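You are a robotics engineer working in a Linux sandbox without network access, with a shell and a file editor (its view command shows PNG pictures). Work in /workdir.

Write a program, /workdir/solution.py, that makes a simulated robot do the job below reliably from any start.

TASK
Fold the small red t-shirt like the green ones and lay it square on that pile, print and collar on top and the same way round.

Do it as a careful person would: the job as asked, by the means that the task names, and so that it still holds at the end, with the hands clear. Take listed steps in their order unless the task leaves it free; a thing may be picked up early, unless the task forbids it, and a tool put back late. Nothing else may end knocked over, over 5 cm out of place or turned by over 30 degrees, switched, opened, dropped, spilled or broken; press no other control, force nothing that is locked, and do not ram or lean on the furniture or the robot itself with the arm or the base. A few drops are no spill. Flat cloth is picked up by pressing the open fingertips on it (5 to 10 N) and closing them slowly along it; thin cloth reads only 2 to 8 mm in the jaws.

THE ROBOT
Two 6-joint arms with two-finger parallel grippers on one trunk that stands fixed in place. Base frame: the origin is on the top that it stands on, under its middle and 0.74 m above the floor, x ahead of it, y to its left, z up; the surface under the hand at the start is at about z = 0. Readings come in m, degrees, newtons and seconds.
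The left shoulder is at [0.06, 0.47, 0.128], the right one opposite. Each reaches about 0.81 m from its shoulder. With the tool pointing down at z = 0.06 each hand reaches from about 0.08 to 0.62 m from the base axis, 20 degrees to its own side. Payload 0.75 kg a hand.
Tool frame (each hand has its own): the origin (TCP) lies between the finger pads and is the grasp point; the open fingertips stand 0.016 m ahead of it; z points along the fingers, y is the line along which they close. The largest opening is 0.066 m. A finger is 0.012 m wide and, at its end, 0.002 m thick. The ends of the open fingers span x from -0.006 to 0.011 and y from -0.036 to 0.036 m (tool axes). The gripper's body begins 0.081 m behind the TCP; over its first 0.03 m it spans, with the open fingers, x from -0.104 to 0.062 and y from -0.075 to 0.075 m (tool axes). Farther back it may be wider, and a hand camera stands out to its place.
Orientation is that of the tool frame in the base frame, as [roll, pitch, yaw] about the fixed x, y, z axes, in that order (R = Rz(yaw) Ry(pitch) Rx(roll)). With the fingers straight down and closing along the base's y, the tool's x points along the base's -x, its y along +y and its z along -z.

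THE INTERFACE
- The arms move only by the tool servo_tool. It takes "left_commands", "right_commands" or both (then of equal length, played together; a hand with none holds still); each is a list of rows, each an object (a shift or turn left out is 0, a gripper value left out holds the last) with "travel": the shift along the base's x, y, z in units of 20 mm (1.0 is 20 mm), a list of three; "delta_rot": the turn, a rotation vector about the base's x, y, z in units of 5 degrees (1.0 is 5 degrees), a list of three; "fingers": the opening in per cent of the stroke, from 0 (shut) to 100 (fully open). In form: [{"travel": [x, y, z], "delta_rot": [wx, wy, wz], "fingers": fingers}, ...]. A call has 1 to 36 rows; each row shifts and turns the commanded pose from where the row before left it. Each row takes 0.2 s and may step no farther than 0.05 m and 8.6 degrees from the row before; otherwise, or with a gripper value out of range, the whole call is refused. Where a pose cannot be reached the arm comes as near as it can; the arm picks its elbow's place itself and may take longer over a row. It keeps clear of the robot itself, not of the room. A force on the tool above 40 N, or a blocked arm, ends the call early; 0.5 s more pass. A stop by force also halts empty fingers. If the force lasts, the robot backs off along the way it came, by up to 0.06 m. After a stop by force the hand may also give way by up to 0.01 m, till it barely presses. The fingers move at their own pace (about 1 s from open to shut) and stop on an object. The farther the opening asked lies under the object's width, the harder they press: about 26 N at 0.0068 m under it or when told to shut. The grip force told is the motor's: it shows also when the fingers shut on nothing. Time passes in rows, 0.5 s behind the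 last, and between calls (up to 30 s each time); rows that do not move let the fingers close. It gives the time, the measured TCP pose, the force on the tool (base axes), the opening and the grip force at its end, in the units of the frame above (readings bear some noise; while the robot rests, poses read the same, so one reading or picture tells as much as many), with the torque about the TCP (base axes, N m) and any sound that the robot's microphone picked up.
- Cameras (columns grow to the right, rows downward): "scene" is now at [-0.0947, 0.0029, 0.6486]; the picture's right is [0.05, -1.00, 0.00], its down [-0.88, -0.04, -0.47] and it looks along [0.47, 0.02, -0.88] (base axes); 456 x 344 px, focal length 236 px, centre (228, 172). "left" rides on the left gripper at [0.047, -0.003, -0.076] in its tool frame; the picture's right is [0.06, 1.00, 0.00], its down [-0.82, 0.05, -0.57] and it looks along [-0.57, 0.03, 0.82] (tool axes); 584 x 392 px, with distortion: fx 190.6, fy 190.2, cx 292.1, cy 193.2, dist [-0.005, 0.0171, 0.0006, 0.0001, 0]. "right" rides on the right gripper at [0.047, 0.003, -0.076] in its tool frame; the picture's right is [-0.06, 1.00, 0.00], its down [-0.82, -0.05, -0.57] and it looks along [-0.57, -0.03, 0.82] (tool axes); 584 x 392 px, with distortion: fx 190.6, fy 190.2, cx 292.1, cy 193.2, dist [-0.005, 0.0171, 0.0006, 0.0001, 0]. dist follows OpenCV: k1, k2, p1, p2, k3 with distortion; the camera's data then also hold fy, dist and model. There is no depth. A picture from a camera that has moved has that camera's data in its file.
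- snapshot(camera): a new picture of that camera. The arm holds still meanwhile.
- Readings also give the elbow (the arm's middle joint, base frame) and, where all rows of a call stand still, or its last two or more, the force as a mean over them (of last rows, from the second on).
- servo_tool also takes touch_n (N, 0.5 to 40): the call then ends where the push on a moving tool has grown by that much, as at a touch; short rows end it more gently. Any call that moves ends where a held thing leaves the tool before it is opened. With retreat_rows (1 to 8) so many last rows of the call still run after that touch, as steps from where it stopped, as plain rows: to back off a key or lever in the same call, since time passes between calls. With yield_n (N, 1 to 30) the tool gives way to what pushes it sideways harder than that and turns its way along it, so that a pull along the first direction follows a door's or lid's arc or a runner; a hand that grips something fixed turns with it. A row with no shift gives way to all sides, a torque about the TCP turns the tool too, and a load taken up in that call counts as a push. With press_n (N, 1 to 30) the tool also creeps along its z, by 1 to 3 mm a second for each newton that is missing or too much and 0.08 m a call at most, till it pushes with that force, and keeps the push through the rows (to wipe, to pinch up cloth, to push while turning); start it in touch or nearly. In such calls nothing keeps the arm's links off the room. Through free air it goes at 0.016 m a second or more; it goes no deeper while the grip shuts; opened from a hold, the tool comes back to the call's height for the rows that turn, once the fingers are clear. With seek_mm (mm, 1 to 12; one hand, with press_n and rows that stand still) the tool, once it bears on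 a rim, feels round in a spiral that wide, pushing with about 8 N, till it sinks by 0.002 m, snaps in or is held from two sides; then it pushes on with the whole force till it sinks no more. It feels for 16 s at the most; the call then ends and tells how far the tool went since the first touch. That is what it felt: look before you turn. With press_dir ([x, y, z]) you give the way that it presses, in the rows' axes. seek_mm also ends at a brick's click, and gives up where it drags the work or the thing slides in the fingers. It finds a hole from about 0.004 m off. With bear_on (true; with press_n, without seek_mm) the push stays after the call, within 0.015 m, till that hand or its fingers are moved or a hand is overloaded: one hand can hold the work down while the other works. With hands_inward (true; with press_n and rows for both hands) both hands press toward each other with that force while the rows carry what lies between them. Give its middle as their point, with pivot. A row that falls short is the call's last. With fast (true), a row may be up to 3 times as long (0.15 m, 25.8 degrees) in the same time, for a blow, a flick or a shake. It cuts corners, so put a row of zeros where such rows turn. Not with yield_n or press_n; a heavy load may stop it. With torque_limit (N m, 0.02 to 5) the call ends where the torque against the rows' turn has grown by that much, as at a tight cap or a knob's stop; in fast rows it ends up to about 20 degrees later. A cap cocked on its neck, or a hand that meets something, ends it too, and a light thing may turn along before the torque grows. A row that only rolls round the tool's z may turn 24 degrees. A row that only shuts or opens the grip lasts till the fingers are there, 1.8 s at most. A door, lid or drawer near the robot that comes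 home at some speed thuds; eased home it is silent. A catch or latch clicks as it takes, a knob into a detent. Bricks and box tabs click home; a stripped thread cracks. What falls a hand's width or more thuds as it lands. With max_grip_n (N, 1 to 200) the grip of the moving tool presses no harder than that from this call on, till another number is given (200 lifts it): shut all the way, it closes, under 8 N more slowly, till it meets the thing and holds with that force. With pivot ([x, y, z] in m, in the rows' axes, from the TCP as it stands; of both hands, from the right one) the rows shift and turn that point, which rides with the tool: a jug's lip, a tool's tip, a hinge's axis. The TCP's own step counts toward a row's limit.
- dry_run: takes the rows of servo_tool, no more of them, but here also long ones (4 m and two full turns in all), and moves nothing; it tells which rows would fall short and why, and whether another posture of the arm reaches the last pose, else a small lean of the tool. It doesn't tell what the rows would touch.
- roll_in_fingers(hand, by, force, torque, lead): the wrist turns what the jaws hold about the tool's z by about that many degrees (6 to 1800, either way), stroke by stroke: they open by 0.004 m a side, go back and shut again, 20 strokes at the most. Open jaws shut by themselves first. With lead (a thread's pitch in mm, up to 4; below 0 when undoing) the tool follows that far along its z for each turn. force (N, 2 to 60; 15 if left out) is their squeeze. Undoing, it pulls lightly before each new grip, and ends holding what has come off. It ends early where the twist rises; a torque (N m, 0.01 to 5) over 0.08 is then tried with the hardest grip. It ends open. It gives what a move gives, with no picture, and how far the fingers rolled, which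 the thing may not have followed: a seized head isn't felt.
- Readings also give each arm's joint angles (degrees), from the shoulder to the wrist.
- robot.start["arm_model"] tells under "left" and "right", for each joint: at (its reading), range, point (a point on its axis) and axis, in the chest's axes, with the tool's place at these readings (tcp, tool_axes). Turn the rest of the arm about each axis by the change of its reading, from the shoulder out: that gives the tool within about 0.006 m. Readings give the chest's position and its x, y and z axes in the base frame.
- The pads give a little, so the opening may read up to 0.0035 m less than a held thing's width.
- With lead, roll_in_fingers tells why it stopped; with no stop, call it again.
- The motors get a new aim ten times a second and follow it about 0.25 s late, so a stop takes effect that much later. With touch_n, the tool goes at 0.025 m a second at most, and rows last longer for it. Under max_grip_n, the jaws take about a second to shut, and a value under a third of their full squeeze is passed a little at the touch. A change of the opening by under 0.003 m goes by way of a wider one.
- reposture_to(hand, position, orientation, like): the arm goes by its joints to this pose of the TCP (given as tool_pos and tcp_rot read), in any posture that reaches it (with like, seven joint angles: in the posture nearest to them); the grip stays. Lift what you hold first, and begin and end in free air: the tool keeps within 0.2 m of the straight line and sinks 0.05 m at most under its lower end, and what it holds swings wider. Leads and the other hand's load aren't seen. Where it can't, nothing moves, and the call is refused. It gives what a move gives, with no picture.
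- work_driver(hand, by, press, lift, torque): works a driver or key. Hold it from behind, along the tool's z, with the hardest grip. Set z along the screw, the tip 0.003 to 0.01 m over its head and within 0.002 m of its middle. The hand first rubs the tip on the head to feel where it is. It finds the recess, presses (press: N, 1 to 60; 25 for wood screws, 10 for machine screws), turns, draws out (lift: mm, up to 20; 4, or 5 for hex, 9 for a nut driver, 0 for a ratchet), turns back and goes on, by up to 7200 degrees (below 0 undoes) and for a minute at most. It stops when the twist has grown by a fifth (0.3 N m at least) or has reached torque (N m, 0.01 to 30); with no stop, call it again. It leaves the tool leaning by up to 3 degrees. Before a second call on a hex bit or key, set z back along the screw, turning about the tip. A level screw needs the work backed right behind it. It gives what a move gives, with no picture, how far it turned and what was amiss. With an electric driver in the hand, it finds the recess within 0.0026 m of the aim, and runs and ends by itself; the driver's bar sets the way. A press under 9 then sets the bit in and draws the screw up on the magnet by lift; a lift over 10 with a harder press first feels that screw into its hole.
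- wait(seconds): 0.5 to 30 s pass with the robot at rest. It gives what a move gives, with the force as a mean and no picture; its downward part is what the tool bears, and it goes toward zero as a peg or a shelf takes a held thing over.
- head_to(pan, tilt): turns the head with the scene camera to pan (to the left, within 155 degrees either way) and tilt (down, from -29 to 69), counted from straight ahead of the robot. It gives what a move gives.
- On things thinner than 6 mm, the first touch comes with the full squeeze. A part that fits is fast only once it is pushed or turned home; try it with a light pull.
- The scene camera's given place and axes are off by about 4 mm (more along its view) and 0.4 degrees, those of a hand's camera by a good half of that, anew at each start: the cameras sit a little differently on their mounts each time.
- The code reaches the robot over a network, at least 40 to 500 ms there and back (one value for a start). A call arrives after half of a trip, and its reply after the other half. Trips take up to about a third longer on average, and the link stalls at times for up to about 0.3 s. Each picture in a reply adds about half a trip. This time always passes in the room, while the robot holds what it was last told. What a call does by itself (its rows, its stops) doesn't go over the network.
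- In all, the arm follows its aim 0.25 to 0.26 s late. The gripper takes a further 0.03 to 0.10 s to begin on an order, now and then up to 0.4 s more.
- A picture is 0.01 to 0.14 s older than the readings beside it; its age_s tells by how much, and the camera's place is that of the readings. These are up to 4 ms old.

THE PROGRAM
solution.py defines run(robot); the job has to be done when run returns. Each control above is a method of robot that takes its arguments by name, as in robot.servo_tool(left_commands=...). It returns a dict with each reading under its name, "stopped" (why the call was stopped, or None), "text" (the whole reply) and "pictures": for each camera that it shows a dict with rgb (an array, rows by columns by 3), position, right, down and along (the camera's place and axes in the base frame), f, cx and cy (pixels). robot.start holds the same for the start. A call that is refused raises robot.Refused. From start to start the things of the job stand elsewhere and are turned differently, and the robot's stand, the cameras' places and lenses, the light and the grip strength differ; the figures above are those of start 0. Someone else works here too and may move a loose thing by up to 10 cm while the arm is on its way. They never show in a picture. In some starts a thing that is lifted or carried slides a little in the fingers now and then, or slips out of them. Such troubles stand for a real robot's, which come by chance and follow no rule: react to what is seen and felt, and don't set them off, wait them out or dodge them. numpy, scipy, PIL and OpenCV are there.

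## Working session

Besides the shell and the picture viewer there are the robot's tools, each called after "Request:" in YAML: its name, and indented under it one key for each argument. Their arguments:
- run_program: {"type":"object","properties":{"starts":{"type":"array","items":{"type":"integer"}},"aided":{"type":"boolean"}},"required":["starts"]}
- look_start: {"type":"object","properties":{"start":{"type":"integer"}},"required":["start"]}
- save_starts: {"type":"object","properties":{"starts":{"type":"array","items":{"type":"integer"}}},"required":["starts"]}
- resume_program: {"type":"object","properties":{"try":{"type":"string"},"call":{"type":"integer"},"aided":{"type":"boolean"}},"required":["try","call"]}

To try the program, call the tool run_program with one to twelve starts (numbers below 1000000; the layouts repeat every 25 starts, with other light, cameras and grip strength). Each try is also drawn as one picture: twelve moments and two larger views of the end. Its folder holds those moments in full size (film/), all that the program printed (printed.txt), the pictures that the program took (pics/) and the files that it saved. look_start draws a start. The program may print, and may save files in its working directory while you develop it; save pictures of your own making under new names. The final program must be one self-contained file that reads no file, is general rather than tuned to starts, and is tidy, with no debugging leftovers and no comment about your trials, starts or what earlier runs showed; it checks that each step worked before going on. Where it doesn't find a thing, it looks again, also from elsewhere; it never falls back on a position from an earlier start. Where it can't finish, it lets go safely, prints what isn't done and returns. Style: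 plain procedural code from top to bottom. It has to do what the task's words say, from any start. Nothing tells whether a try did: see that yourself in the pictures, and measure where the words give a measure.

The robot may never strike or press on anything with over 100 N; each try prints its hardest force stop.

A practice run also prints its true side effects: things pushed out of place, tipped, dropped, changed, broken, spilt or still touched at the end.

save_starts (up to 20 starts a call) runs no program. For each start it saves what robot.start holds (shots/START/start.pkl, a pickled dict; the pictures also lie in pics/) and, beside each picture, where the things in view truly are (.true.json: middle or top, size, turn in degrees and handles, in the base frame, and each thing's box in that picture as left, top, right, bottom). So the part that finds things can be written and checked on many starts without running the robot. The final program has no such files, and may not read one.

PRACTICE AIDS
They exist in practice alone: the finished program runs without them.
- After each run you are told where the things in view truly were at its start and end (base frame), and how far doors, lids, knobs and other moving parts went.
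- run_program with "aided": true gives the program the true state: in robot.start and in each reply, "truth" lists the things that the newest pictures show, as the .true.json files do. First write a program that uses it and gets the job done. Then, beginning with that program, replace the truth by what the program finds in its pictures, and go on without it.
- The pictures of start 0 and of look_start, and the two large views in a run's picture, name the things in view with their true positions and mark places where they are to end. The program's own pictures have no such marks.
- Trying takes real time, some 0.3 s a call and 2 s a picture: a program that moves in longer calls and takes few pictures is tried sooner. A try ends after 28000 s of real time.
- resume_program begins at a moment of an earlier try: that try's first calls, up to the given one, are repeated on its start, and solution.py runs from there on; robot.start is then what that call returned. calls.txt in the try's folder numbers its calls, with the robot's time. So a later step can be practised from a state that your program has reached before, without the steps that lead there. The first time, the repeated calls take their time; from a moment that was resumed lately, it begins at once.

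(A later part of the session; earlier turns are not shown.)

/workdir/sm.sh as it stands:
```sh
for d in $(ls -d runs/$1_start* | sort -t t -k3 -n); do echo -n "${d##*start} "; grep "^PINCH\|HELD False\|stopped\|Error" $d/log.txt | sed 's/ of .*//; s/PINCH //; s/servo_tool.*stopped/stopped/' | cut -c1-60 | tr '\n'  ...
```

Request:
run_program:
  starts: [125,126,127,128,129,130,131,132,133,134,135,136]
  aided: true

```text
start 125: the program ran to its end; ended at 271 s after 158 calls; force stops 0; side effects: none; picture: runs/020_start125/film.png
truly, at the start (base frame, m): small red t-shirt middle [0.392, -0.041, 0.002], its own corners (two of the hem, then the upper outer ends) [[0.232, -0.277, 0.002], [0.117, 0.035, 0.002], [0.412, 0.236, 0.003], [0.587, -0.238, 0.003]], the middle of its top edge [0.582, 0.029, 0.002], 100% lying open; folded green t-shirt middle [0.414, 0.424, 0.031], turned -108.0 degrees; folded green t-shirt middle [0.423, 0.425, 0.01], turned -110.0 degrees
truly, at the end (base frame, m): small red t-shirt middle [0.405, 0.434, 0.052], its own corners (two of the hem, then the upper outer ends) [[0.508, 0.434, 0.058], [0.482, 0.365, 0.051], [0.445, 0.476, 0.055], [0.405, 0.392, 0.047]], the middle of its top edge [0.507, 0.407, 0.048], 27% lying open; folded green t-shirt middle [0.413, 0.424, 0.031], turned -108.0 degrees; folded green t-shirt middle [0.423, 0.425, 0.01], turned -110.0 degrees; blue work shorts middle [0.325, -0.528, 0.027], its own corners (two of the hem, then the upper outer ends) [[0.363, -0.485, 0.002], [0.236, -0.49, 0.001], [0.296, -0.487, 0.013], [0.325, -0.439, 0.001]], the middle of its top edge [0.184, -0.504, 0.034], 24% lying open; brown sample box right back ear middle [0.351, 0.679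, 0.002], turned to 0.0 degrees (shut 90.0, open 0.0); brown sample box right lid wing middle [0.448, 0.69, 0.002], turned to 0.0 degrees (shut 90.0, open 0.0); brown sample box right side middle [0.253, 0.679, 0.002], turned to 0.0 degrees (shut 90.0, open 0.0)
truly, parts that move: brown sample box right back ear turns from 90 (shut) to 0 (open) degrees: 0 at the start, 0 to 0 on the way, 0 at the end; brown sample box right lid wing turns from 90 (shut) to 0 (open) degrees: 0 at the start, 0 to 0 on the way, 0 at the end; brown sample box right side turns from 90 (shut) to 0 (open) degrees: 0 at the start, 0 to 0 on the way, 0 at the end; brown sample box right front ear turns from 90 (shut) to 0 (open) degrees: -0 at the start, -0 to -0 on the way, -0 at the end; brown sample box back wall turns from 90 (shut) to 0 (open) degrees: -0 at the start, -0 to -0 on the way, -0 at the end; brown sample box lid turns from 90 (shut) to 0 (open) degrees: 0 at the start, 0 to 0 on the way, 0 at the end; brown sample box front wall turns from 90 (shut) to 0 (open) degrees: -0 at the start, -0 to -0 on the way, -0 at the end; brown sample box wall top turns from 90 (shut) to 0 (open) degrees: -0 at the start, -0 to -0 on the way, -0 at the end
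The shirt lies folded on the pile.

start 126: the program ran to its end; ended at 143 s after 85 calls; force stops 0; side effects: child shirt is still touched; picture: runs/020_start126/film.png
truly, at the start (base frame, m): small red t-shirt middle [0.382, -0.046, 0.002], its own corners (two of the hem, then the upper outer ends) [[0.13, -0.18, 0.002], [0.175, 0.15, 0.002], [0.529, 0.189, 0.003], [0.462, -0.311, 0.003]], the middle of its top edge [0.583, -0.073, 0.002], 100% lying open; blue work shorts middle [0.325, -0.528, 0.027], its own corners (two of the hem, then the upper outer ends) [[0.363, -0.485, 0.002], [0.236, -0.49, 0.001], [0.296, -0.487, 0.013], [0.325, -0.439, 0.001]], the middle of its top edge [0.184, -0.504, 0.034], 24% lying open; folded green t-shirt middle [0.314, 0.426, 0.031], turned -99.0 degrees; folded green t-shirt middle [0.324, 0.423, 0.01], turned -102.0 degrees
truly, at the end (base frame, m): small red t-shirt middle [0.414, -0.377, 0.092], its own corners (two of the hem, then the upper outer ends) [[0.419, -0.227, 0.011], [0.483, -0.279, 0.011], [0.421, -0.4, 0.143], [0.5, -0.411, 0.004]], the middle of its top edge [0.426, -0.422, 0.242], 25% lying open; folded green t-shirt middle [0.314, 0.426, 0.031], turned -99.0 degrees; folded green t-shirt middle [0.324, 0.423, 0.01], turned -102.0 degrees; blue work shorts middle [0.325, -0.528, 0.027], its own corners (two of the hem, then the upper outer ends) [[0.363, -0.485, 0.002], [0.236, -0.49, 0.001], [0.295, -0.487, 0.013], [0.325, -0.439, 0.001]], the middle of its top edge [0.184, -0.504, 0.034], 24% lying open; brown sample box right back ear middle [0.351, 0.679, 0.002], turned to 0.0 degrees (shut 90.0, open 0.0); brown sample box right lid wing middle [0.448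, 0.69, 0.002], turned to 0.0 degrees (shut 90.0, open 0.0); brown sample box right side middle [0.253, 0.679, 0.002], turned to 0.0 degrees (shut 90.0, open 0.0)
truly, parts that move: brown sample box right back ear turns from 90 (shut) to 0 (open) degrees: 0 at the start, 0 to 0 on the way, 0 at the end; brown sample box right lid wing turns from 90 (shut) to 0 (open) degrees: 0 at the start, 0 to 0 on the way, 0 at the end; brown sample box right side turns from 90 (shut) to 0 (open) degrees: 0 at the start, 0 to 0 on the way, 0 at the end
Not done: folding the shirt in half, laying it on the pile (the shirt is out of reach).

start 127: the program ran to its end; ended at 201 s after 125 calls; force stops 0; side effects: none; picture: runs/020_start127/film.png
truly, at the start (base frame, m): small red t-shirt middle [0.38, -0.025, 0.002], its own corners (two of the hem, then the upper outer ends) [[0.152, -0.197, 0.002], [0.145, 0.136, 0.002], [0.489, 0.23, 0.003], [0.5, -0.275, 0.003]], the middle of its top edge [0.583, -0.02, 0.002], 100% lying open; folded green t-shirt middle [0.303, 0.406, 0.031], turned -87.0 degrees; folded green t-shirt middle [0.314, 0.412, 0.01], turned -89.0 degrees
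truly, at the end (base frame, m): small red t-shirt middle [0.291, 0.406, 0.053], its own corners (two of the hem, then the upper outer ends) [[0.382, 0.456, 0.051], [0.378, 0.386, 0.051], [0.285, 0.392, 0.046], [0.326, 0.374, 0.061]], the middle of its top edge [0.402, 0.411, 0.043], 29% lying open; folded green t-shirt middle [0.303, 0.406, 0.031], turned -87.0 degrees; folded green t-shirt middle [0.314, 0.412, 0.01], turned -89.0 degrees; blue work shorts middle [0.325, -0.528, 0.027], its own corners (two of the hem, then the upper outer ends) [[0.363, -0.485, 0.002], [0.236, -0.49, 0.001], [0.295, -0.488, 0.013], [0.325, -0.439, 0.001]], the middle of its top edge [0.184, -0.504, 0.034], 24% lying open; brown sample box right back ear middle [0.352, 0.679, 0.002], turned to 0.0 degrees (shut 90.0, open 0.0); brown sample box right lid wing middle [0.449, 0.689, 0.002], turned to 0.0 degrees (shut 90.0, open 0.0); brown sample box right side middle [0.253, 0.679, 0.002], turned to 0.0 degrees (shut 90.0, open 0.0)
truly, parts that move: brown sample box right back ear turns from 90 (shut) to 0 (open) degrees: 0 at the start, 0 to 0 on the way, 0 at the end; brown sample box right lid wing turns from 90 (shut) to 0 (open) degrees: 0 at the start, 0 to 0 on the way, 0 at the end; brown sample box right side turns from 90 (shut) to 0 (open) degrees: 0 at the start, 0 to 0 on the way, 0 at the end; brown sample box right front ear turns from 90 (shut) to 0 (open) degrees: -0 at the start, -0 to -0 on the way, -0 at the end; brown sample box front wall turns from 90 (shut) to 0 (open) degrees: -0 at the start, -0 to -0 on the way, -0 at the end; brown sample box wall top turns from 90 (shut) to 0 (open) degrees: -0 at the start, -0 to -0 on the way, -0 at the end; brown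 sample box inner wall turns from 90 (shut) to 0 (open) degrees: -0 at the start, -0 to -0 on the way, -0 at the end; brown sample box back wall turns from 90 (shut) to 0 (open) degrees: -0 at the start, -0 to -0 on the way, -0 at the end
The shirt lies folded on the pile.

start 128: the program ran to its end; ended at 200 s after 134 calls; force stops 0; side effects: none; picture: runs/020_start128/film.png
truly, at the start (base frame, m): small red t-shirt middle [0.416, 0.153, 0.002], its own corners (two of the hem, then the upper outer ends) [[0.175, 0.001, 0.002], [0.195, 0.333, 0.002], [0.546, 0.397, 0.003], [0.515, -0.106, 0.003]], the middle of its top edge [0.619, 0.14, 0.002], 100% lying open; blue work shorts middle [0.325, -0.328, 0.027], its own corners (two of the hem, then the upper outer ends) [[0.363, -0.285, 0.002], [0.236, -0.29, 0.001], [0.295, -0.288, 0.013], [0.325, -0.239, 0.001]], the middle of its top edge [0.184, -0.304, 0.034], 24% lying open; folded green t-shirt middle [0.29, 0.603, 0.031], turned -78.0 degrees; folded green t-shirt middle [0.3, 0.616, 0.01], turned -80.0 degrees
truly, at the end (base frame, m): small red t-shirt middle [0.273, 0.604, 0.053], its own corners (two of the hem, then the upper outer ends) [[0.35, 0.652, 0.053], [0.365, 0.567, 0.051], [0.292, 0.653, 0.054], [0.277, 0.598, 0.046]], the middle of its top edge [0.387, 0.636, 0.043], 30% lying open; blue work shorts middle [0.325, -0.328, 0.027], its own corners (two of the hem, then the upper outer ends) [[0.363, -0.285, 0.002], [0.236, -0.29, 0.001], [0.295, -0.287, 0.013], [0.325, -0.239, 0.001]], the middle of its top edge [0.184, -0.304, 0.034], 24% lying open; folded green t-shirt middle [0.289, 0.603, 0.031], turned -77.0 degrees; folded green t-shirt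 middle [0.3, 0.616, 0.01], turned -80.0 degrees
truly, parts that move: brown sample box right lid wing turns from 90 (shut) to 0 (open) degrees: 0 at the start, 0 to 0 on the way, 0 at the end; brown sample box right back ear turns from 90 (shut) to 0 (open) degrees: 0 at the start, 0 to 0 on the way, 0 at the end; brown sample box right side turns from 90 (shut) to 0 (open) degrees: 0 at the start, 0 to 0 on the way, 0 at the end; brown sample box right front ear turns from 90 (shut) to 0 (open) degrees: -0 at the start, -0 to -0 on the way, -0 at the end; brown sample box front wall turns from 90 (shut) to 0 (open) degrees: -0 at the start, -0 to -0 on the way, -0 at the end; brown sample box wall top turns from 90 (shut) to 0 (open) degrees: -0 at the start, -0 to -0 on the way, -0 at the end; brown sample box inner wall turns from 90 (shut) to 0 (open) degrees: -0 at the start, -0 to -0 on the way, -0 at the end; brown sample box back wall turns from 90 (shut) to 0 (open) degrees: -0 at the start, -0 to -0 on the way, -0 at the end
The shirt lies folded on the pile.

start 129: the program ran to its end; ended at 191 s after 137 calls; force stops 0; side effects: none; picture: runs/020_start129/film.png
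truly, at the start (base frame, m): small red t-shirt middle [0.422, 0.155, 0.002], its own corners (two of the hem, then the upper outer ends) [[0.214, -0.041, 0.002], [0.171, 0.29, 0.002], [0.503, 0.42, 0.003], [0.568, -0.08, 0.003]], the middle of its top edge [0.623, 0.181, 0.002], 100% lying open; blue work shorts middle [0.325, -0.328, 0.027], its own corners (two of the hem, then the upper outer ends) [[0.363, -0.285, 0.002], [0.236, -0.29, 0.001], [0.295, -0.288, 0.013], [0.325, -0.239, 0.001]], the middle of its top edge [0.184, -0.304, 0.034], 24% lying open; folded green t-shirt middle [0.261, 0.639, 0.031], turned -102.0 degrees; folded green t-shirt middle [0.27, 0.637, 0.01], turned -104.0 degrees
truly, at the end (base frame, m): small red t-shirt middle [0.252, 0.643, 0.053], its own corners (two of the hem, then the upper outer ends) [[0.355, 0.652, 0.055], [0.32, 0.577, 0.049], [0.286, 0.659, 0.051], [0.25, 0.609, 0.047]], the middle of its top edge [0.364, 0.621, 0.043], 30% lying open; blue work shorts middle [0.325, -0.328, 0.027], its own corners (two of the hem, then the upper outer ends) [[0.363, -0.285, 0.002], [0.236, -0.29, 0.001], [0.295, -0.288, 0.013], [0.325, -0.239, 0.001]], the middle of its top edge [0.184, -0.304, 0.034], 24% lying open; folded green t-shirt middle [0.26, 0.639, 0.031], turned -102.0 degrees; folded green t-shirt middle [0.27, 0.637, 0.01], turned -104.0 degrees
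truly, parts that move: brown sample box right back ear turns from 90 (shut) to 0 (open) degrees: 0 at the start, 0 to 0 on the way, 0 at the end; brown sample box right lid wing turns from 90 (shut) to 0 (open) degrees: 0 at the start, 0 to 0 on the way, 0 at the end; brown sample box right side turns from 90 (shut) to 0 (open) degrees: 0 at the start, 0 to 0 on the way, 0 at the end; brown sample box right front ear turns from 90 (shut) to 0 (open) degrees: -0 at the start, -0 to -0 on the way, -0 at the end; brown sample box front wall turns from 90 (shut) to 0 (open) degrees: -0 at the start, -0 to -0 on the way, -0 at the end; brown sample box wall top turns from 90 (shut) to 0 (open) degrees: -0 at the start, -0 to -0 on the way, -0 at the end; brown sample box inner wall turns from 90 (shut) to 0 (open) degrees: -0 at the start, -0 to -0 on the way, -0 at the end; brown sample box back wall turns from 90 (shut) to 0 (open) degrees: -0 at the start, -0 to -0 on the way, -0 at the end
The shirt lies folded on the pile.

start 130: the program ran to its end; ended at 200 s after 119 calls; force stops 0; side effects: none; picture: runs/020_start130/film.png
truly, at the start (base frame, m): small red t-shirt middle [0.412, 0.048, 0.002], its own corners (two of the hem, then the upper outer ends) [[0.149, -0.063, 0.002], [0.224, 0.262, 0.002], [0.581, 0.268, 0.003], [0.467, -0.224, 0.003]], the middle of its top edge [0.61, 0.002, 0.002], 100% lying open; folded green t-shirt middle [0.296, 0.535, 0.031], turned -79.0 degrees; folded green t-shirt middle [0.306, 0.547, 0.01], turned -82.0 degrees; blue work shorts middle [0.325, -0.428, 0.027], its own corners (two of the hem, then the upper outer ends) [[0.363, -0.385, 0.002], [0.236, -0.39, 0.001], [0.295, -0.388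, 0.013], [0.325, -0.339, 0.001]], the middle of its top edge [0.184, -0.404, 0.034], 24% lying open
truly, at the end (base frame, m): small red t-shirt middle [0.28, 0.526, 0.053], its own corners (two of the hem, then the upper outer ends) [[0.359, 0.559, 0.053], [0.37, 0.5, 0.051], [0.309, 0.571, 0.054], [0.312, 0.498, 0.047]], the middle of its top edge [0.394, 0.537, 0.043], 29% lying open; blue work shorts middle [0.325, -0.428, 0.027], its own corners (two of the hem, then the upper outer ends) [[0.363, -0.385, 0.002], [0.236, -0.39, 0.001], [0.295, -0.388, 0.013], [0.325, -0.339, 0.001]], the middle of its top edge [0.184, -0.404, 0.034], 24% lying open; folded green t-shirt middle [0.294, 0.536, 0.031], turned -79.0 degrees; folded green t-shirt middle [0.306, 0.547, 0.01], turned -82.0 degrees
truly, parts that move: brown sample box right lid wing turns from 90 (shut) to 0 (open) degrees: 0 at the start, 0 to 0 on the way, 0 at the end; brown sample box right back ear turns from 90 (shut) to 0 (open) degrees: 0 at the start, 0 to 0 on the way, 0 at the end; brown sample box right side turns from 90 (shut) to 0 (open) degrees: 0 at the start, 0 to 0 on the way, 0 at the end; brown sample box right front ear turns from 90 (shut) to 0 (open) degrees: -0 at the start, -0 to -0 on the way, -0 at the end; brown sample box lid turns from 90 (shut) to 0 (open) degrees: 0 at the start, 0 to 0 on the way, 0 at the end; brown sample box front wall turns from 90 (shut) to 0 (open) degrees: -0 at the start, -0 to -0 on the way, -0 at the end; brown sample box wall top turns from 90 (shut) to 0 (open) degrees: -0 at the start, -0 to -0 on the way, -0 at the end; brown sample box inner wall turns from 90 (shut) to 0 (open) degrees: -0 at the start, -0 to -0 on the way, -0 at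 the end
The shirt lies folded on the pile.

start 131: the program ran to its end; ended at 215 s after 122 calls; force stops 0; side effects: none; picture: runs/020_start131/film.png
truly, at the start (base frame, m): small red t-shirt middle [0.414, -0.04, 0.002], its own corners (two of the hem, then the upper outer ends) [[0.219, -0.248, 0.002], [0.155, 0.079, 0.002], [0.478, 0.23, 0.003], [0.575, -0.265, 0.003]], the middle of its top edge [0.613, -0.001, 0.002], 100% lying open; folded green t-shirt middle [0.316, 0.422, 0.031], turned -94.0 degrees; folded green t-shirt middle [0.326, 0.421, 0.01], turned -97.0 degrees; blue work shorts middle [0.325, -0.528, 0.027], its own corners (two of the hem, then the upper outer ends) [[0.363, -0.485, 0.002], [0.236, -0.49, 0.001], [0.295, -0.488, 0.013], [0.325, -0.439, 0.001]], the middle of its top edge [0.184, -0.504, 0.034], 24% lying open
truly, at the end (base frame, m): small red t-shirt middle [0.303, 0.424, 0.053], its own corners (two of the hem, then the upper outer ends) [[0.399, 0.442, 0.051], [0.395, 0.372, 0.052], [0.339, 0.458, 0.054], [0.314, 0.386, 0.046]], the middle of its top edge [0.416, 0.424, 0.045], 29% lying open; folded green t-shirt middle [0.316, 0.422, 0.031], turned -94.0 degrees; folded green t-shirt middle [0.326, 0.421, 0.01], turned -97.0 degrees; blue work shorts middle [0.325, -0.528, 0.027], its own corners (two of the hem, then the upper outer ends) [[0.363, -0.485, 0.002], [0.236, -0.49, 0.001], [0.295, -0.488, 0.013], [0.325, -0.439, 0.001]], the middle of its top edge [0.184, -0.504, 0.034], 24% lying open; brown sample box right back ear middle [0.352, 0.679, 0.002], turned to 0.0 degrees (shut 90.0, open 0.0); brown sample box right lid wing middle [0.449, 0.689, 0.002], turned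 to 0.0 degrees (shut 90.0, open 0.0); brown sample box right side middle [0.253, 0.679, 0.002], turned to 0.0 degrees (shut 90.0, open 0.0)
truly, parts that move: brown sample box right back ear turns from 90 (shut) to 0 (open) degrees: 0 at the start, 0 to 0 on the way, 0 at the end; brown sample box right lid wing turns from 90 (shut) to 0 (open) degrees: 0 at the start, 0 to 0 on the way, 0 at the end; brown sample box right side turns from 90 (shut) to 0 (open) degrees: 0 at the start, 0 to 0 on the way, 0 at the end; brown sample box right front ear turns from 90 (shut) to 0 (open) degrees: -0 at the start, -0 to -0 on the way, -0 at the end; brown sample box front wall turns from 90 (shut) to 0 (open) degrees: -0 at the start, -0 to -0 on the way, -0 at the end; brown sample box back wall turns from 90 (shut) to 0 (open) degrees: -0 at the start, -0 to -0 on the way, -0 at the end; brown sample box wall top turns from 90 (shut) to 0 (open) degrees: -0 at the start, -0 to -0 on the way, -0 at the end; brown sample box inner wall turns from 90 (shut) to 0 (open) degrees: -0 at the start, -0 to -0 on the way, -0 at the end
The shirt lies folded on the pile.

start 132: the program ran to its end; ended at 191 s after 121 calls; force stops 0; side effects: none; picture: runs/020_start132/film.png
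truly, at the start (base frame, m): small red t-shirt middle [0.439, 0.158, 0.002], its own corners (two of the hem, then the upper outer ends) [[0.227, -0.033, 0.002], [0.191, 0.298, 0.002], [0.526, 0.421, 0.003], [0.58, -0.081, 0.003]], the middle of its top edge [0.641, 0.18, 0.002], 100% lying open; folded green t-shirt middle [0.294, 0.633, 0.031], turned -87.0 degrees; folded green t-shirt middle [0.306, 0.639, 0.01], turned -89.0 degrees; blue work shorts middle [0.325, -0.328, 0.027], its own corners (two of the hem, then the upper outer ends) [[0.363, -0.285, 0.002], [0.236, -0.29, 0.001], [0.296, -0.287, 0.013], [0.325, -0.239, 0.001]], the middle of its top edge [0.184, -0.304, 0.034], 24% lying open
truly, at the end (base frame, m): small red t-shirt middle [0.274, 0.629, 0.053], its own corners (two of the hem, then the upper outer ends) [[0.366, 0.659, 0.051], [0.369, 0.61, 0.051], [0.3, 0.668, 0.055], [0.263, 0.61, 0.046]], the middle of its top edge [0.382, 0.647, 0.046], 28% lying open; blue work shorts middle [0.325, -0.328, 0.027], its own corners (two of the hem, then the upper outer ends) [[0.363, -0.285, 0.002], [0.236, -0.29, 0.001], [0.296, -0.287, 0.013], [0.325, -0.239, 0.001]], the middle of its top edge [0.184, -0.304, 0.034], 24% lying open; folded green t-shirt middle [0.294, 0.633, 0.031], turned -87.0 degrees; folded green t-shirt middle [0.306, 0.639, 0.01], turned -89.0 degrees
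truly, parts that move: brown sample box right lid wing turns from 90 (shut) to 0 (open) degrees: 0 at the start, 0 to 0 on the way, 0 at the end; brown sample box right back ear turns from 90 (shut) to 0 (open) degrees: 0 at the start, 0 to 0 on the way, 0 at the end; brown sample box right side turns from 90 (shut) to 0 (open) degrees: 0 at the start, 0 to 0 on the way, 0 at the end; brown sample box right front ear turns from 90 (shut) to 0 (open) degrees: -0 at the start, -0 to -0 on the way, -0 at the end; brown sample box front wall turns from 90 (shut) to 0 (open) degrees: -0 at the start, -0 to -0 on the way, -0 at the end; brown sample box back wall turns from 90 (shut) to 0 (open) degrees: -0 at the start, -0 to -0 on the way, -0 at the end; brown sample box lid turns from 90 (shut) to 0 (open) degrees: 0 at the start, 0 to 0 on the way, 0 at the end
The shirt lies folded on the pile.

start 133: the program ran to its end; ended at 247 s after 136 calls; force stops 0; side effects: none; picture: runs/020_start133/film.png
truly, at the start (base frame, m): small red t-shirt middle [0.417, 0.003, 0.002], its own corners (two of the hem, then the upper outer ends) [[0.24, -0.221, 0.002], [0.149, 0.1, 0.002], [0.459, 0.277, 0.003], [0.596, -0.209, 0.003]], the middle of its top edge [0.612, 0.058, 0.002], 100% lying open; folded green t-shirt middle [0.298, 0.4, 0.031], turned -120.0 degrees; folded green t-shirt middle [0.307, 0.403, 0.01], turned -122.0 degrees
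truly, at the end (base frame, m): small red t-shirt middle [0.288, 0.404, 0.052], its own corners (two of the hem, then the upper outer ends) [[0.381, 0.402, 0.05], [0.347, 0.32, 0.051], [0.329, 0.437, 0.054], [0.299, 0.355, 0.053]], the middle of its top edge [0.385, 0.338, 0.043], 29% lying open; folded green t-shirt middle [0.298, 0.4, 0.031], turned -120.0 degrees; blue work shorts middle [0.325, -0.528, 0.027], its own corners (two of the hem, then the upper outer ends) [[0.363, -0.485, 0.002], [0.236, -0.49, 0.001], [0.296, -0.487, 0.013], [0.325, -0.439, 0.001]], the middle of its top edge [0.184, -0.504, 0.034], 24% lying open; folded green t-shirt middle [0.307, 0.403, 0.01], turned -122.0 degrees; brown sample box right back ear middle [0.351, 0.679, 0.002], turned to 0.0 degrees (shut 90.0, open 0.0); brown sample box right lid wing middle [0.448, 0.69, 0.002], turned to 0.0 degrees (shut 90.0, open 0.0); brown sample box right side middle [0.253, 0.679, 0.002], turned to 0.0 degrees (shut 90.0, open 0.0)
truly, parts that move: brown sample box right back ear turns from 90 (shut) to 0 (open) degrees: 0 at the start, 0 to 0 on the way, 0 at the end; brown sample box right lid wing turns from 90 (shut) to 0 (open) degrees: 0 at the start, 0 to 0 on the way, 0 at the end; brown sample box right side turns from 90 (shut) to 0 (open) degrees: 0 at the start, 0 to 0 on the way, 0 at the end; brown sample box right front ear turns from 90 (shut) to 0 (open) degrees: -0 at the start, -0 to -0 on the way, -0 at the end; brown sample box back wall turns from 90 (shut) to 0 (open) degrees: -0 at the start, -0 to -0 on the way, -0 at the end; brown sample box front wall turns from 90 (shut) to 0 (open) degrees: -0 at the start, -0 to -0 on the way, -0 at the end; brown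 sample box wall top turns from 90 (shut) to 0 (open) degrees: -0 at the start, -0 to -0 on the way, -0 at the end; brown sample box inner wall turns from 90 (shut) to 0 (open) degrees: -0 at the start, -0 to -0 on the way, -0 at the end
The shirt lies folded on the pile.

start 134: the program ran to its end; ended at 190 s after 119 calls; force stops 0; side effects: none; picture: runs/020_start134/film.png
truly, at the start (base frame, m): small red t-shirt middle [0.341, -0.077, 0.002], its own corners (two of the hem, then the upper outer ends) [[0.103, -0.235, 0.002], [0.116, 0.098, 0.002], [0.464, 0.17, 0.002], [0.446, -0.334, 0.003]], the middle of its top edge [0.544, -0.085, 0.002], 100% lying open; folded green t-shirt middle [0.304, 0.318, 0.031], turned -92.0 degrees; folded green t-shirt middle [0.314, 0.319, 0.01], turned -94.0 degrees
truly, at the end (base frame, m): small red t-shirt middle [0.288, 0.314, 0.053], its own corners (two of the hem, then the upper outer ends) [[0.388, 0.33, 0.049], [0.383, 0.288, 0.053], [0.278, 0.324, 0.05], [0.315, 0.275, 0.059]], the middle of its top edge [0.397, 0.301, 0.048], 27% lying open; folded green t-shirt middle [0.303, 0.318, 0.031], turned -91.0 degrees; folded green t-shirt middle [0.314, 0.319, 0.01], turned -94.0 degrees; blue work shorts middle [0.325, -0.578, 0.027], its own corners (two of the hem, then the upper outer ends) [[0.363, -0.535, 0.002], [0.236, -0.54, 0.001], [0.296, -0.537, 0.013], [0.325, -0.489, 0.001]], the middle of its top edge [0.184, -0.554, 0.034], 24% lying open; brown sample box right back ear middle [0.351, 0.629, 0.002], turned to 0.0 degrees (shut 90.0, open 0.0); brown sample box right lid wing middle [0.448, 0.64, 0.002], turned to 0.0 degrees (shut 90.0, open 0.0); brown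 sample box right side middle [0.253, 0.629, 0.002], turned to 0.0 degrees (shut 90.0, open 0.0); brown sample box right front ear middle [0.153, 0.629, 0.002], turned to -0.0 degrees (shut 90.0, open 0.0)
truly, parts that move: brown sample box right back ear turns from 90 (shut) to 0 (open) degrees: 0 at the start, 0 to 0 on the way, 0 at the end; brown sample box right lid wing turns from 90 (shut) to 0 (open) degrees: 0 at the start, 0 to 0 on the way, 0 at the end; brown sample box right side turns from 90 (shut) to 0 (open) degrees: 0 at the start, 0 to 0 on the way, 0 at the end; brown sample box right front ear turns from 90 (shut) to 0 (open) degrees: -0 at the start, -0 to -0 on the way, -0 at the end; brown sample box front wall turns from 90 (shut) to 0 (open) degrees: -0 at the start, -0 to -0 on the way, -0 at the end; brown sample box wall top turns from 90 (shut) to 0 (open) degrees: -0 at the start, -0 to -0 on the way, -0 at the end; brown sample box back wall turns from 90 (shut) to 0 (open) degrees: -0 at the start, -0 to -0 on the way, -0 at the end; brown sample box inner wall turns from 90 (shut) to 0 (open) degrees: -0 at the start, -0 to -0 on the way, -0 at the end
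The shirt lies folded on the pile.

start 135: the program ran to its end; ended at 236 s after 160 calls; force stops 0; side effects: none; picture: runs/020_start135/film.png
truly, at the start (base frame, m): small red t-shirt middle [0.341, -0.033, 0.002], its own corners (two of the hem, then the upper outer ends) [[0.148, -0.243, 0.002], [0.08, 0.083, 0.002], [0.402, 0.238, 0.003], [0.505, -0.256, 0.003]], the middle of its top edge [0.539, 0.009, 0.002], 100% lying open; folded green t-shirt middle [0.371, 0.443, 0.031], turned -82.0 degrees; folded green t-shirt middle [0.383, 0.453, 0.01], turned -85.0 degrees
truly, at the end (base frame, m): small red t-shirt middle [0.357, 0.437, 0.053], its own corners (two of the hem, then the upper outer ends) [[0.436, 0.479, 0.051], [0.446, 0.422, 0.055], [0.381, 0.483, 0.052], [0.401, 0.404, 0.058]], the middle of its top edge [0.472, 0.448, 0.043], 28% lying open; folded green t-shirt middle [0.371, 0.443, 0.031], turned -82.0 degrees; folded green t-shirt middle [0.383, 0.453, 0.01], turned -85.0 degrees; blue work shorts middle [0.325, -0.528, 0.027], its own corners (two of the hem, then the upper outer ends) [[0.363, -0.485, 0.002], [0.236, -0.49, 0.001], [0.295, -0.488, 0.013], [0.325, -0.439, 0.001]], the middle of its top edge [0.184, -0.504, 0.034], 24% lying open; brown sample box right back ear middle [0.352, 0.679, 0.002], turned to 0.0 degrees (shut 90.0, open 0.0); brown sample box right lid wing middle [0.449, 0.689, 0.002], turned to 0.0 degrees (shut 90.0, open 0.0); brown sample box right side middle [0.253, 0.679, 0.002], turned to 0.0 degrees (shut 90.0, open 0.0)
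truly, parts that move: brown sample box right back ear turns from 90 (shut) to 0 (open) degrees: 0 at the start, 0 to 0 on the way, 0 at the end; brown sample box right lid wing turns from 90 (shut) to 0 (open) degrees: 0 at the start, 0 to 0 on the way, 0 at the end; brown sample box right side turns from 90 (shut) to 0 (open) degrees: 0 at the start, 0 to 0 on the way, 0 at the end; brown sample box lid flap turns from 90 (shut) to 0 (open) degrees: 0 at the start, 0 to 0 on the way, 0 at the end; brown sample box lid turns from 90 (shut) to 0 (open) degrees: 0 at the start, 0 to 0 on the way, 0 at the end; brown sample box right front ear turns from 90 (shut) to 0 (open) degrees: -0 at the start, -0 to -0 on the way, -0 at the end; brown sample box back wall turns from 90 (shut) to 0 (open) degrees: -0 at the start, -0 to -0 on the way, -0 at the end; brown sample box front wall turns from 90 (shut) to 0 (open) degrees: -0 at the start, -0 to -0 on the way, -0 at the end
The shirt lies folded on the pile.

start 136: the program ran to its end; ended at 231 s after 136 calls; force stops 0; side effects: none; picture: runs/020_start136/film.png
truly, at the start (base frame, m): small red t-shirt middle [0.437, -0.019, 0.002], its own corners (two of the hem, then the upper outer ends) [[0.181, -0.145, 0.002], [0.236, 0.183, 0.002], [0.592, 0.211, 0.003], [0.509, -0.287, 0.003]], the middle of its top edge [0.637, -0.052, 0.002], 100% lying open; folded green t-shirt middle [0.376, 0.416, 0.031], turned -118.0 degrees; folded green t-shirt middle [0.385, 0.42, 0.01], turned -121.0 degrees; blue work shorts middle [0.325, -0.528, 0.027], its own corners (two of the hem, then the upper outer ends) [[0.363, -0.485, 0.002], [0.236, -0.49, 0.001], [0.295, -0.488, 0.013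], [0.325, -0.439, 0.001]], the middle of its top edge [0.184, -0.504, 0.034], 24% lying open
truly, at the end (base frame, m): small red t-shirt middle [0.362, 0.417, 0.054], its own corners (two of the hem, then the upper outer ends) [[0.454, 0.398, 0.055], [0.435, 0.338, 0.051], [0.345, 0.412, 0.053], [0.37, 0.37, 0.059]], the middle of its top edge [0.454, 0.364, 0.047], 27% lying open; folded green t-shirt middle [0.377, 0.416, 0.031], turned -118.0 degrees; folded green t-shirt middle [0.385, 0.42, 0.01], turned -121.0 degrees; blue work shorts middle [0.325, -0.528, 0.027], its own corners (two of the hem, then the upper outer ends) [[0.363, -0.485, 0.002], [0.236, -0.49, 0.001], [0.295, -0.488, 0.013], [0.325, -0.439, 0.001]], the middle of its top edge [0.184, -0.504, 0.034], 24% lying open; brown sample box right back ear middle [0.352, 0.679, 0.002], turned to 0.0 degrees (shut 90.0, open 0.0); brown sample box right lid wing middle [0.449, 0.689, 0.002], turned to 0.0 degrees (shut 90.0, open 0.0); brown sample box right side middle [0.253, 0.679, 0.002], turned to 0.0 degrees (shut 90.0, open 0.0)
truly, parts that move: brown sample box right back ear turns from 90 (shut) to 0 (open) degrees: 0 at the start, 0 to 0 on the way, 0 at the end; brown sample box right lid wing turns from 90 (shut) to 0 (open) degrees: 0 at the start, 0 to 0 on the way, 0 at the end; brown sample box right side turns from 90 (shut) to 0 (open) degrees: 0 at the start, 0 to 0 on the way, 0 at the end; brown sample box right front ear turns from 90 (shut) to 0 (open) degrees: -0 at the start, -0 to -0 on the way, -0 at the end; brown sample box back wall turns from 90 (shut) to 0 (open) degrees: -0 at the start, -0 to -0 on the way, -0 at the end; brown sample box lid turns from 90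 (shut) to 0 (open) degrees: 0 at the start, 0 to 0 on the way, 0 at the end; brown sample box front wall turns from 90 (shut) to 0 (open) degrees: -0 at the start, -0 to -0 on the way, -0 at the end; brown sample box wall top turns from 90 (shut) to 0 (open) degrees: -0 at the start, -0 to -0 on the way, -0 at the end
The shirt lies folded on the pile.
```

```bash
cd /workdir; sh sm.sh 020 | cut -c1-200; sed -n '/^STRIP/,$p' runs/020_start126/log.txt | tail -n +14 | cut -c1-250 | head -50
```

```text
125 [2.4, 2.2] [3.5, 2.1] #74 stopped in row 7 (right hand): the held thing left the t [2.6, 2.6] [5.6] 
126 [2.7, 2.3] [2.3, 2.3] #69 stopped in row 7 (right hand): the held thing left the t [2.3, 3.1]     raise RuntimeError("the shirt is out RuntimeError: the shirt is out 
127 [2.4, 2.2] [2.6, 2.2] #72 stopped in row 6 (right hand): the held thing left the t [1.9, 2.9] [6.2] 
128 [5.6, 2.2] [2.5, 2.2] #80 stopped in row 7 (right hand): the held thing left the t [3.1, 3.1] [7.4] 
129 [2.5, 2.2] [2.2, 2.0] #81 stopped in row 7 (left hand): the held thing left the to [2.7, 3.1] [6.9] 
130 [5.5, 2.9] [3.4, 4.0] [4.7, 3.2] [7.2] 
131 [2.9, 2.3] [3.5, 2.9] [2.8, 2.8] [5.0] 
132 [2.8, 3.0] [2.4, 2.2] [2.8, 3.0] [7.6] 
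133 [5.7, 2.1] [2.3, 3.2] #72 stopped in row 7 (left hand): the held thing left the to [2.1, 2.8] [7.1] 
134 [2.2, 2.2] [2.9, 2.6] [1.9, 4.5] [6.7] 
135 [2.3, 2.2] [2.5, 2.3] #74 stopped in row 7 (left hand): the held thing left the to [3.1, 2.4] [6.7] 
136 [2.2, 3.9] [5.3, 2.8] [2.0, 5.0] [7.8] 
STRIP [ 0.385 -0.003] ang -178.8 {'length': 0.451, 'width': 0.18}
#63 servo_tool t=105.1 real=539 | l n=18 tip [176  69  72] lag [-1  0 -2] F [0.2, -2.1, 2.1] w 44.5 | r n=18 tip [176 -81  73] lag [ 0 -2 -1] F [-0.5, 0.4, 1.0] w 41.7
#64 snapshot t=None real=539 scene
shirt strays 0.0
#65 snapshot t=None real=540 left
hand_error left [ 5.3 -9.7 -7.2] [-1.2 -3.8 -2.1] 0.99
#66 snapshot t=None real=541 right
hand_error right [ 9.6 -7.4 -2.6] [-1.  -1.2  1.1] 1.0
#67 servo_tool t=107.4 real=547 | l n=6 tip [180  76   7] lag [ 0  1 -1] F [0.4, -0.7, 2.3] w 44.5 | r n=6 tip [173 -70   7] lag [-1 -2 -2] F [0.7, 0.6, 2.5] w 41.7
#68 servo_tool t=108.2 real=555 | l n=1 tip [180  76   5] lag [0 1 1] F [-0.5, 2.9, 10.8] w 44.5 | r n=1 tip [173 -70   7] lag [-1 -1  1] F [-1.2, -3.0, 11.8] w 41.7
#69 servo_tool t=110.6 real=585 | l n=10 tip [181  72   6] lag [ 1 -3  4] F [-1.3, -0.3, 4.7] w 4.7 | r n=10 tip [175 -68   7] lag [1 1 4] F [1.0, 0.0, 5.3] w 6.2 stopped in row 7 (right hand): the held thing left the tool; the commanded pose is now 
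#70 servo_tool t=111.9 real=602 | l n=1 tip [181  71   6] lag [ 0 -1  2] F [-0.8, -0.2, 4.0] w 5.9 | r n=1 tip [175 -67   7] lag [0 1 2] F [0.4, 0.1, 4.9] w 5.5
#71 servo_tool t=112.7 real=611 | l n=1 tip [181  71   6] lag [ 0 -2  5] F [-1.1, 0.4, 4.7] w 5.9 | r n=1 tip [175 -66   7] lag [0 2 4] F [-0.3, -1.7, 5.3] w 5.5
#72 servo_tool t=113.5 real=621 | l n=1 tip [182  69   6] lag [ 1 -3  7] F [0.0, 0.9, 5.9] w 5.9 | r n=1 tip [175 -65   7] lag [0 3 6] F [-0.5, -0.2, 6.5] w 5.5
#73 servo_tool t=114.3 real=631 | l n=1 tip [182  69   6] lag [ 1 -3  8] F [0.5, 1.3, 7.7] w 5.9 | r n=1 tip [175 -64   7] lag [1 3 7] F [-0.3, -1.8, 7.8] w 5.5
#74 servo_tool t=115.9 real=648 | l n=4 tip [182  69   5] lag [ 1 -4  8] F [-1.7, 4.1, 11.1] w 2.3 | r n=4 tip [176 -64   7] lag [1 3 7] F [-1.5, -3.1, 8.1] w 3.1
PINCH [2.3, 3.1] of [43, 41] 0
#75 snapshot t=None real=650 scene
track [-0.005 -0.     0.   ] [-0.012  0.001 -0.006] 94 1.0
radius 0.205
radius 0.208
#76 servo_tool t=120.1 real=703 | l n=17 tip [591  81  32] lag [-1 -1  2] F [1.6, -0.8, 3.3] w 2.3 | r n=17 tip [589 -70  30] lag [-3  3 -2] F [-2.3, -1.4, 1.7] w 2.7
#77 snapshot t=None real=705 scene
#78 servo_tool t=132.3 real=827 | l n=7 tip [584 111  59] lag [  0  -3 -22] F [8.7, -5.1, -0.6] w 30.4 | r n=7 tip [ 583 -100   63] lag [ -1   3 -21] F [9.7, 4.5, 0.0] w 30.0
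#79 servo_tool t=136.5 real=881 | l n=18 tip [388 412 301] lag [ 8 -8  1] F [5.3, -0.4, 2.6] w 30.4 | r n=18 tip [ 385 -414  297] lag [ 5  6 -3] F [3.4, 1.2, 1.2] w 30.0
#80 reposture_to t=137.4 real=893 | l n=0 tip [383 419 294] lag [ 3 -1 -6] F [4.4, -1.2, 3.5] w 30.4
#81 reposture_to t=138.2 real=901 | r n=0 tip [ 383 -418  292] lag [ 3  2 -8] F [5.5, 1.8, 2.1] w 30.0
#82 snapshot t=None real=903 scene
STRIP [ 0.466 -0.437] ang -70.5 {'length': 0.443, 'width': 0.139}
Traceback (most recent call last):
  File "solution.py", line 924, in run
    along = fold_end(robot, shirt["along"], pile["length"])
  File "solution.py", line 766, in fold_end
    along = slide(robot, spots, middle, shift).apply(along)
            ~~~~~^^^^^^^^^^^^^^^^^^^^^^^^^^^^^
  File "solution.py", line 578, in slide
    paths[hand].append((point, within_reach(hand, point + 0.02 * outward_of(hand, point), turn)))
                               ~~~~~~~~~~~~^^^^^^^^^^^^^^^^^^^^^^^^^^^^^^^^^^^^^^^^^^^^^^^^^^^^
  File "solution.py", line 104, in within_reach
    raise RuntimeError("the shirt is out of reach")
RuntimeError: the shirt is out of reach

#83 servo_tool t=140.8 real=931 | l n=9 tip [380 421 300] lag [0 1 0] F [4.8, -0.1, 2.3] w 30.4 | r n=9 tip [ 380 -421  300] lag [ 0 -1  0] F [4.7, 0.6, 2.5] w 30.0
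#84 reposture_to t=141.7 real=939 | l n=0 tip [380 420 298] lag [ 0  0 -2] F [-0.9, 1.2, -0.1] w 30.4
#85 reposture_to t=142.5 real=947 | r n=0 tip [ 380 -421  298] lag [ 0 -1 -2] F [-1.1, -1.0, 0.6] w 30.0
```

```bash
cd /workdir && python3 eo.py 020; python3 ev.py 020 | cut -c1-200
```

```text
s125 #121 seen   1   9  -0.6 | centre -10  11 | corners   8   7  -0.4 | green moved [-1.  0.] 0.0
s125 #137 seen  -0   7  -0.7 | centre -11   8 | corners   6   5  -1.1 | green moved [-1.  0.] 0.0
s125 #153 seen  -1   6  -1.0 | centre -11   7 | corners   4   4  -0.8 | green moved [-1.  0.] 0.0
s127 #120 seen  -2  -1  -0.4 | centre -12   1 | corners   6   0  -0.9 | green moved [0. 0.] 0.0
s128 #129 seen  -4  -5  -1.3 | centre -15   5 | corners   6  -2  -0.1 | green moved [-1.  0.] 1.0
s129 #132 seen  -0   1   2.1 | centre  -9   2 | corners  10  -2  -0.5 | green moved [-1.  0.] 0.0
s130 #114 seen  -5  -5  -1.1 | centre -16  -7 | corners   3  -9  -2.1 | green moved [-2.  1.] 0.0
s131 #117 seen  -2  -2  -0.7 | centre -13   1 | corners   5  -2  -0.9 | green moved [0. 0.] 0.0
s132 #116 seen  -7  -4   0.5 | centre -20  -3 | corners  -1  -6   3.7 | green moved [0. 0.] 0.0
s133 #131 seen  -3  -3  -0.6 | centre -11  -2 | corners   9  -6  -2.0 | green moved [0. 0.] 0.0
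s134 #114 seen  -3  -4  -2.2 | centre -15  -4 | corners   2  -6  -2.6 | green moved [-1.  0.] 1.0
s135 #122 seen  -7 -11  -3.8 | centre -20 -10 | corners  -2  -9  -3.3 | green moved [0. 0.] 0.0
s135 #139 seen  -5  -7  -2.9 | centre -17  -7 | corners   0  -6  -2.6 | green moved [0. 0.] 0.0
s135 #155 seen  -3  -5  -2.5 | centre -15  -4 | corners   2  -4  -2.4 | green moved [0. 0.] 0.0
s136 #115 seen -16 -14 -10.1 | centre -25 -13 | corners  -7 -14  -7.6 | green moved [0. 0.] 0.0
s136 #131 seen  -5  -4  -0.6 | centre -14  -6 | corners   4  -9  -1.6 | green moved [1. 0.] 0.0
true - seen: mean [-10.6   1.2   7.3  -1.    0.1] sd [1.6 2.6 2.2 2.4 1.4]
s125 #86  ang  -8.6 L 196 W 186/187 skew  -6 neck 205,  8 hem 191, -8 top 33 z 12
s125 #153 ang -18.8 L 197 W 181/189 skew  -5 neck 201, 11 hem 192,-11 top 76 z 52 | dang -0.8 near   7  10 left   1   2 right   9   2 neck -20, 13
s126 #82  ang -116.2 L 165 W 190/160 skew  30 neck 159, 41 hem  -0,-54 top 300 z 87 | dang -107.2 near 454 282 left -789 -937 right -515 -683 neck 131,-816
s127 #85  ang   0.7 L 194 W 183/186 skew  -9 neck 208, -3 hem 182, 21 top 37 z 13
s127 #120 ang   2.1 L 192 W 179/197 skew  -4 neck 208,  1 hem 186, 11 top 81 z 53 | dang -0.9 near   5   7 left  -3   3 right   7  -5 neck -15, -0
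s128 #93  ang   1.2 L 210 W 186/167 skew   8 neck 217,-12 hem 176, -7 top 35 z 13
s128 #129 ang  12.9 L 188 W 180/209 skew  -4 neck 214, 12 hem 179,-19 top 74 z 53 | dang -0.1 near   2   5 left  -6   8 right   3 -12 neck -12, 10
s129 #94  ang  -1.0 L 202 W 197/172 skew   2 neck 216, -3 hem 184, -3 top 32 z 12
s129 #132 ang -12.5 L 192 W 195/199 skew  -2 neck 210,  7 hem 186,-12 top 76 z 53 | dang -0.5 near   9  10 left   2   2 right  -4  -8 neck  -9,  4
s130 #79  ang   2.0 L 202 W 185/191 skew  -2 neck 210, -7 hem 177,  4 top 40 z 13
s130 #114 ang   8.9 L 204 W 180/186 skew   2 neck 212, -5 hem 182, -3 top 76 z 53 | dang -2.1 near   6  -3 left -10 -15 right  -1 -11 neck -16,-18
   GREEN MOVED [-0.002  0.001  0.   ] 0.0
s131 #81  ang  -4.9 L 199 W 187/174 skew   4 neck 209,  3 hem 187,-15 top 37 z 12
s131 #117 ang  -4.9 L 193 W 181/204 skew  -5 neck 210, 12 hem 192,-19 top 77 z 53 | dang -0.9 near   3   6 left  -4   4 right   4 -11 neck -15,  9
s132 #80  ang  -1.1 L 191 W 182/185 skew  12 neck 198, -0 hem 182, -6 top 41 z 13
s132 #116 ang   6.7 L 187 W 180/192 skew   3 neck 199,  9 hem 184,-11 top 80 z 53 | dang  3.7 near   0   9 left -17   1 right  -8  -2 neck -26,  9
s133 #84  ang   2.4 L 200 W 185/179 skew  -0 neck 212, -3 hem 183, 12 top 34 z 12
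s133 #131 ang -32.0 L 201 W 180/189 skew   3 neck 215, -1 hem 185,  8 top 75 z 52 | dang -2.0 near  11   1 left  -7  -9 right   3  -9 neck  -8,-10
s134 #80  ang   0.9 L 197 W 176/180 skew -10 neck 207, -5 hem 188, 14 top 39 z 13
s134 #114 ang  -3.6 L 199 W 171/176 skew  -7 neck 205, -5 hem 193,  7 top 75 z 53 | dang -2.6 near   5   4 left -10 -17 right   8  -4 neck -20,-15
s135 #87  ang   2.8 L 203 W 176/170 skew   2 neck 219, -5 hem 183, 13 top 38 z 13
s135 #155 ang   5.6 L 201 W 168/185 skew   0 neck 217, -1 hem 186,  5 top 78 z 53 | dang -2.4 near   2  -5 left -10 -10 right  11  -6 neck -14, -9
s136 #80  ang   6.2 L 191 W 182/195 skew  -2 neck 202, -6 hem 191,  8 top 39 z 13
s136 #131 ang -29.6 L 197 W 179/169 skew -13 neck 197,  2 hem 187, -1 top 78 z 54 | dang -1.6 near   5  14 left -11 -21 right  -1  -2 neck -22,-10
```

```bash
cd /workdir && for s in 125 126 127 128 129 130 131 132 133 134 135 136; do echo -n "$s "; grep -A4 "^radius 0.2" runs/020_start$s/log.txt | tail -n +2 | grep "n=7" | cut -c1-170; done; ls runs/020_start126/film runs/020_start126/pics | tail -40 | tr '\n' ' '; cat zv.py
```

```text
125 #82 servo_tool t=155.1 real=930 | l n=7 tip [578  89  59] lag [ -1  -3 -20] F [8.5, -5.4, 0.2] w 30.6 | r n=7 tip [ 566 -106   64] lag [  1   2 -20] F [8.2, 5.1, -0.8] w 
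126 #78 servo_tool t=132.3 real=827 | l n=7 tip [584 111  59] lag [  0  -3 -22] F [8.7, -5.1, -0.6] w 30.4 | r n=7 tip [ 583 -100   63] lag [ -1   3 -21] F [9.7, 4.5, 0.0] w 
127 #81 servo_tool t=138.9 real=750 | l n=7 tip [574 104  64] lag [  0  -3 -18] F [7.6, -3.6, -0.2] w 29.9 | r n=7 tip [ 579 -100   60] lag [ -1   1 -21] F [9.3, 5.3, -0.4] w
128 #89 servo_tool t=142.4 real=847 | l n=7 tip [581 100  63] lag [  0  -2 -17] F [8.3, -4.9, -0.1] w 30.1 | r n=7 tip [ 584 -104   61] lag [  1   3 -21] F [8.9, 5.1, -0.5] w
129 #90 servo_tool t=136.4 real=752 | l n=7 tip [571  87  62] lag [  0  -2 -20] F [8.7, -5.3, -0.4] w 29.5 | r n=7 tip [ 575 -104   63] lag [  1   3 -18] F [8.7, 4.1, -1.5] w
130 #75 servo_tool t=140.0 real=981 | l n=7 tip [580 120  58] lag [ -2   1 -23] F [9.1, -4.0, -0.1] w 30.6 | r n=7 tip [ 588 -128   56] lag [ -1  -1 -26] F [7.2, 3.3, -1.1] w
131 #77 servo_tool t=145.8 real=815 | l n=7 tip [578 109  53] lag [ -2   3 -26] F [6.4, -4.6, -1.4] w 29.8 | r n=7 tip [ 576 -110   55] lag [ -1  -1 -25] F [9.9, 5.3, -0.5] w
132 #76 servo_tool t=130.6 real=708 | l n=7 tip [574 107  55] lag [  1   1 -25] F [8.2, -4.5, -0.4] w 29.6 | r n=7 tip [ 570 -119   58] lag [ -4  -2 -26] F [8.4, 4.1, -0.8] w
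133 #80 servo_tool t=155.7 real=950 | l n=7 tip [576 115  63] lag [  0  -1 -20] F [8.1, -3.9, -0.5] w 29.9 | r n=7 tip [574 -81  64] lag [  2   4 -17] F [8.7, 4.5, -0.2] w 30
134 #76 servo_tool t=139.0 real=874 | l n=7 tip [563 105  59] lag [ -3  -1 -24] F [8.4, -4.5, -1.4] w 29.8 | r n=7 tip [ 572 -100   56] lag [ -1  -1 -25] F [9.1, 5.2, 0.1] w 
135 136 #76 servo_tool t=145.1 real=927 | l n=7 tip [577 103  54] lag [ -3   1 -26] F [9.8, -5.2, 0.5] w 30.0 | r n=7 tip [ 579 -112   59] lag [  0  -3 -23] F [8.9, 4.2, -0.2] w 
021_right.json 021_right.png 022_left.json 022_left.png 027_scene.json 027_scene.png 035_scene.json 035_scene.png 037_scene.json 037_scene.png 045_scene.json 045_scene.png 047_scene.json 047_scene.png 048_right.json 048_right.png 049_left.json 049_left.png 054_scene.json 054_scene.png 062_scene.json 062_scene.png 063_scene.json 063_scene.png 065_scene.json 065_scene.png 074_scene.json 074_scene.png 076_scene.json 076_scene.png 077_left.json 077_left.png 078_right.json 078_right.png 088_scene.json 088_scene.png 090_scene.json 090_scene.png 096_scene.json 096_scene.png # zoom on fingertips: zv.py cols run start:calls
import sys,pickle,cv2,numpy as np
n=int(sys.argv[1]); run=sys.argv[2]; ims=[]; W=1600//n
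for a in sys.argv[3:]:
    if a.startswith('run='): run=a[4:]; continue
    s,cs=a.split(':'); R=pickle.load(open(f'runs/{run}_start{s}/rec.pkl','rb'))
    for c in cs.split(','):
        for r in R:
            if r[0]==int(c):
                i=cv2.resize(r[2]['rgb'][85:235,192:392,::-1],(W,W*3//4),interpolation=cv2.INTER_CUBIC)
                i=(255*(i/255)**0.75).astype(np.uint8)
                cv2.putText(i,f's{s} #{r[0]} {r[1]}',(5,16),0,0.5,(255,0,0),1); ims.append(i)
while len(ims)%n: ims.append(ims[0]*0)
cv2.imwrite('/workdir/pics/m.png',np.vstack([np.hstack(ims[i:i+n]) for i in range(0,len(ims),n)]))
```

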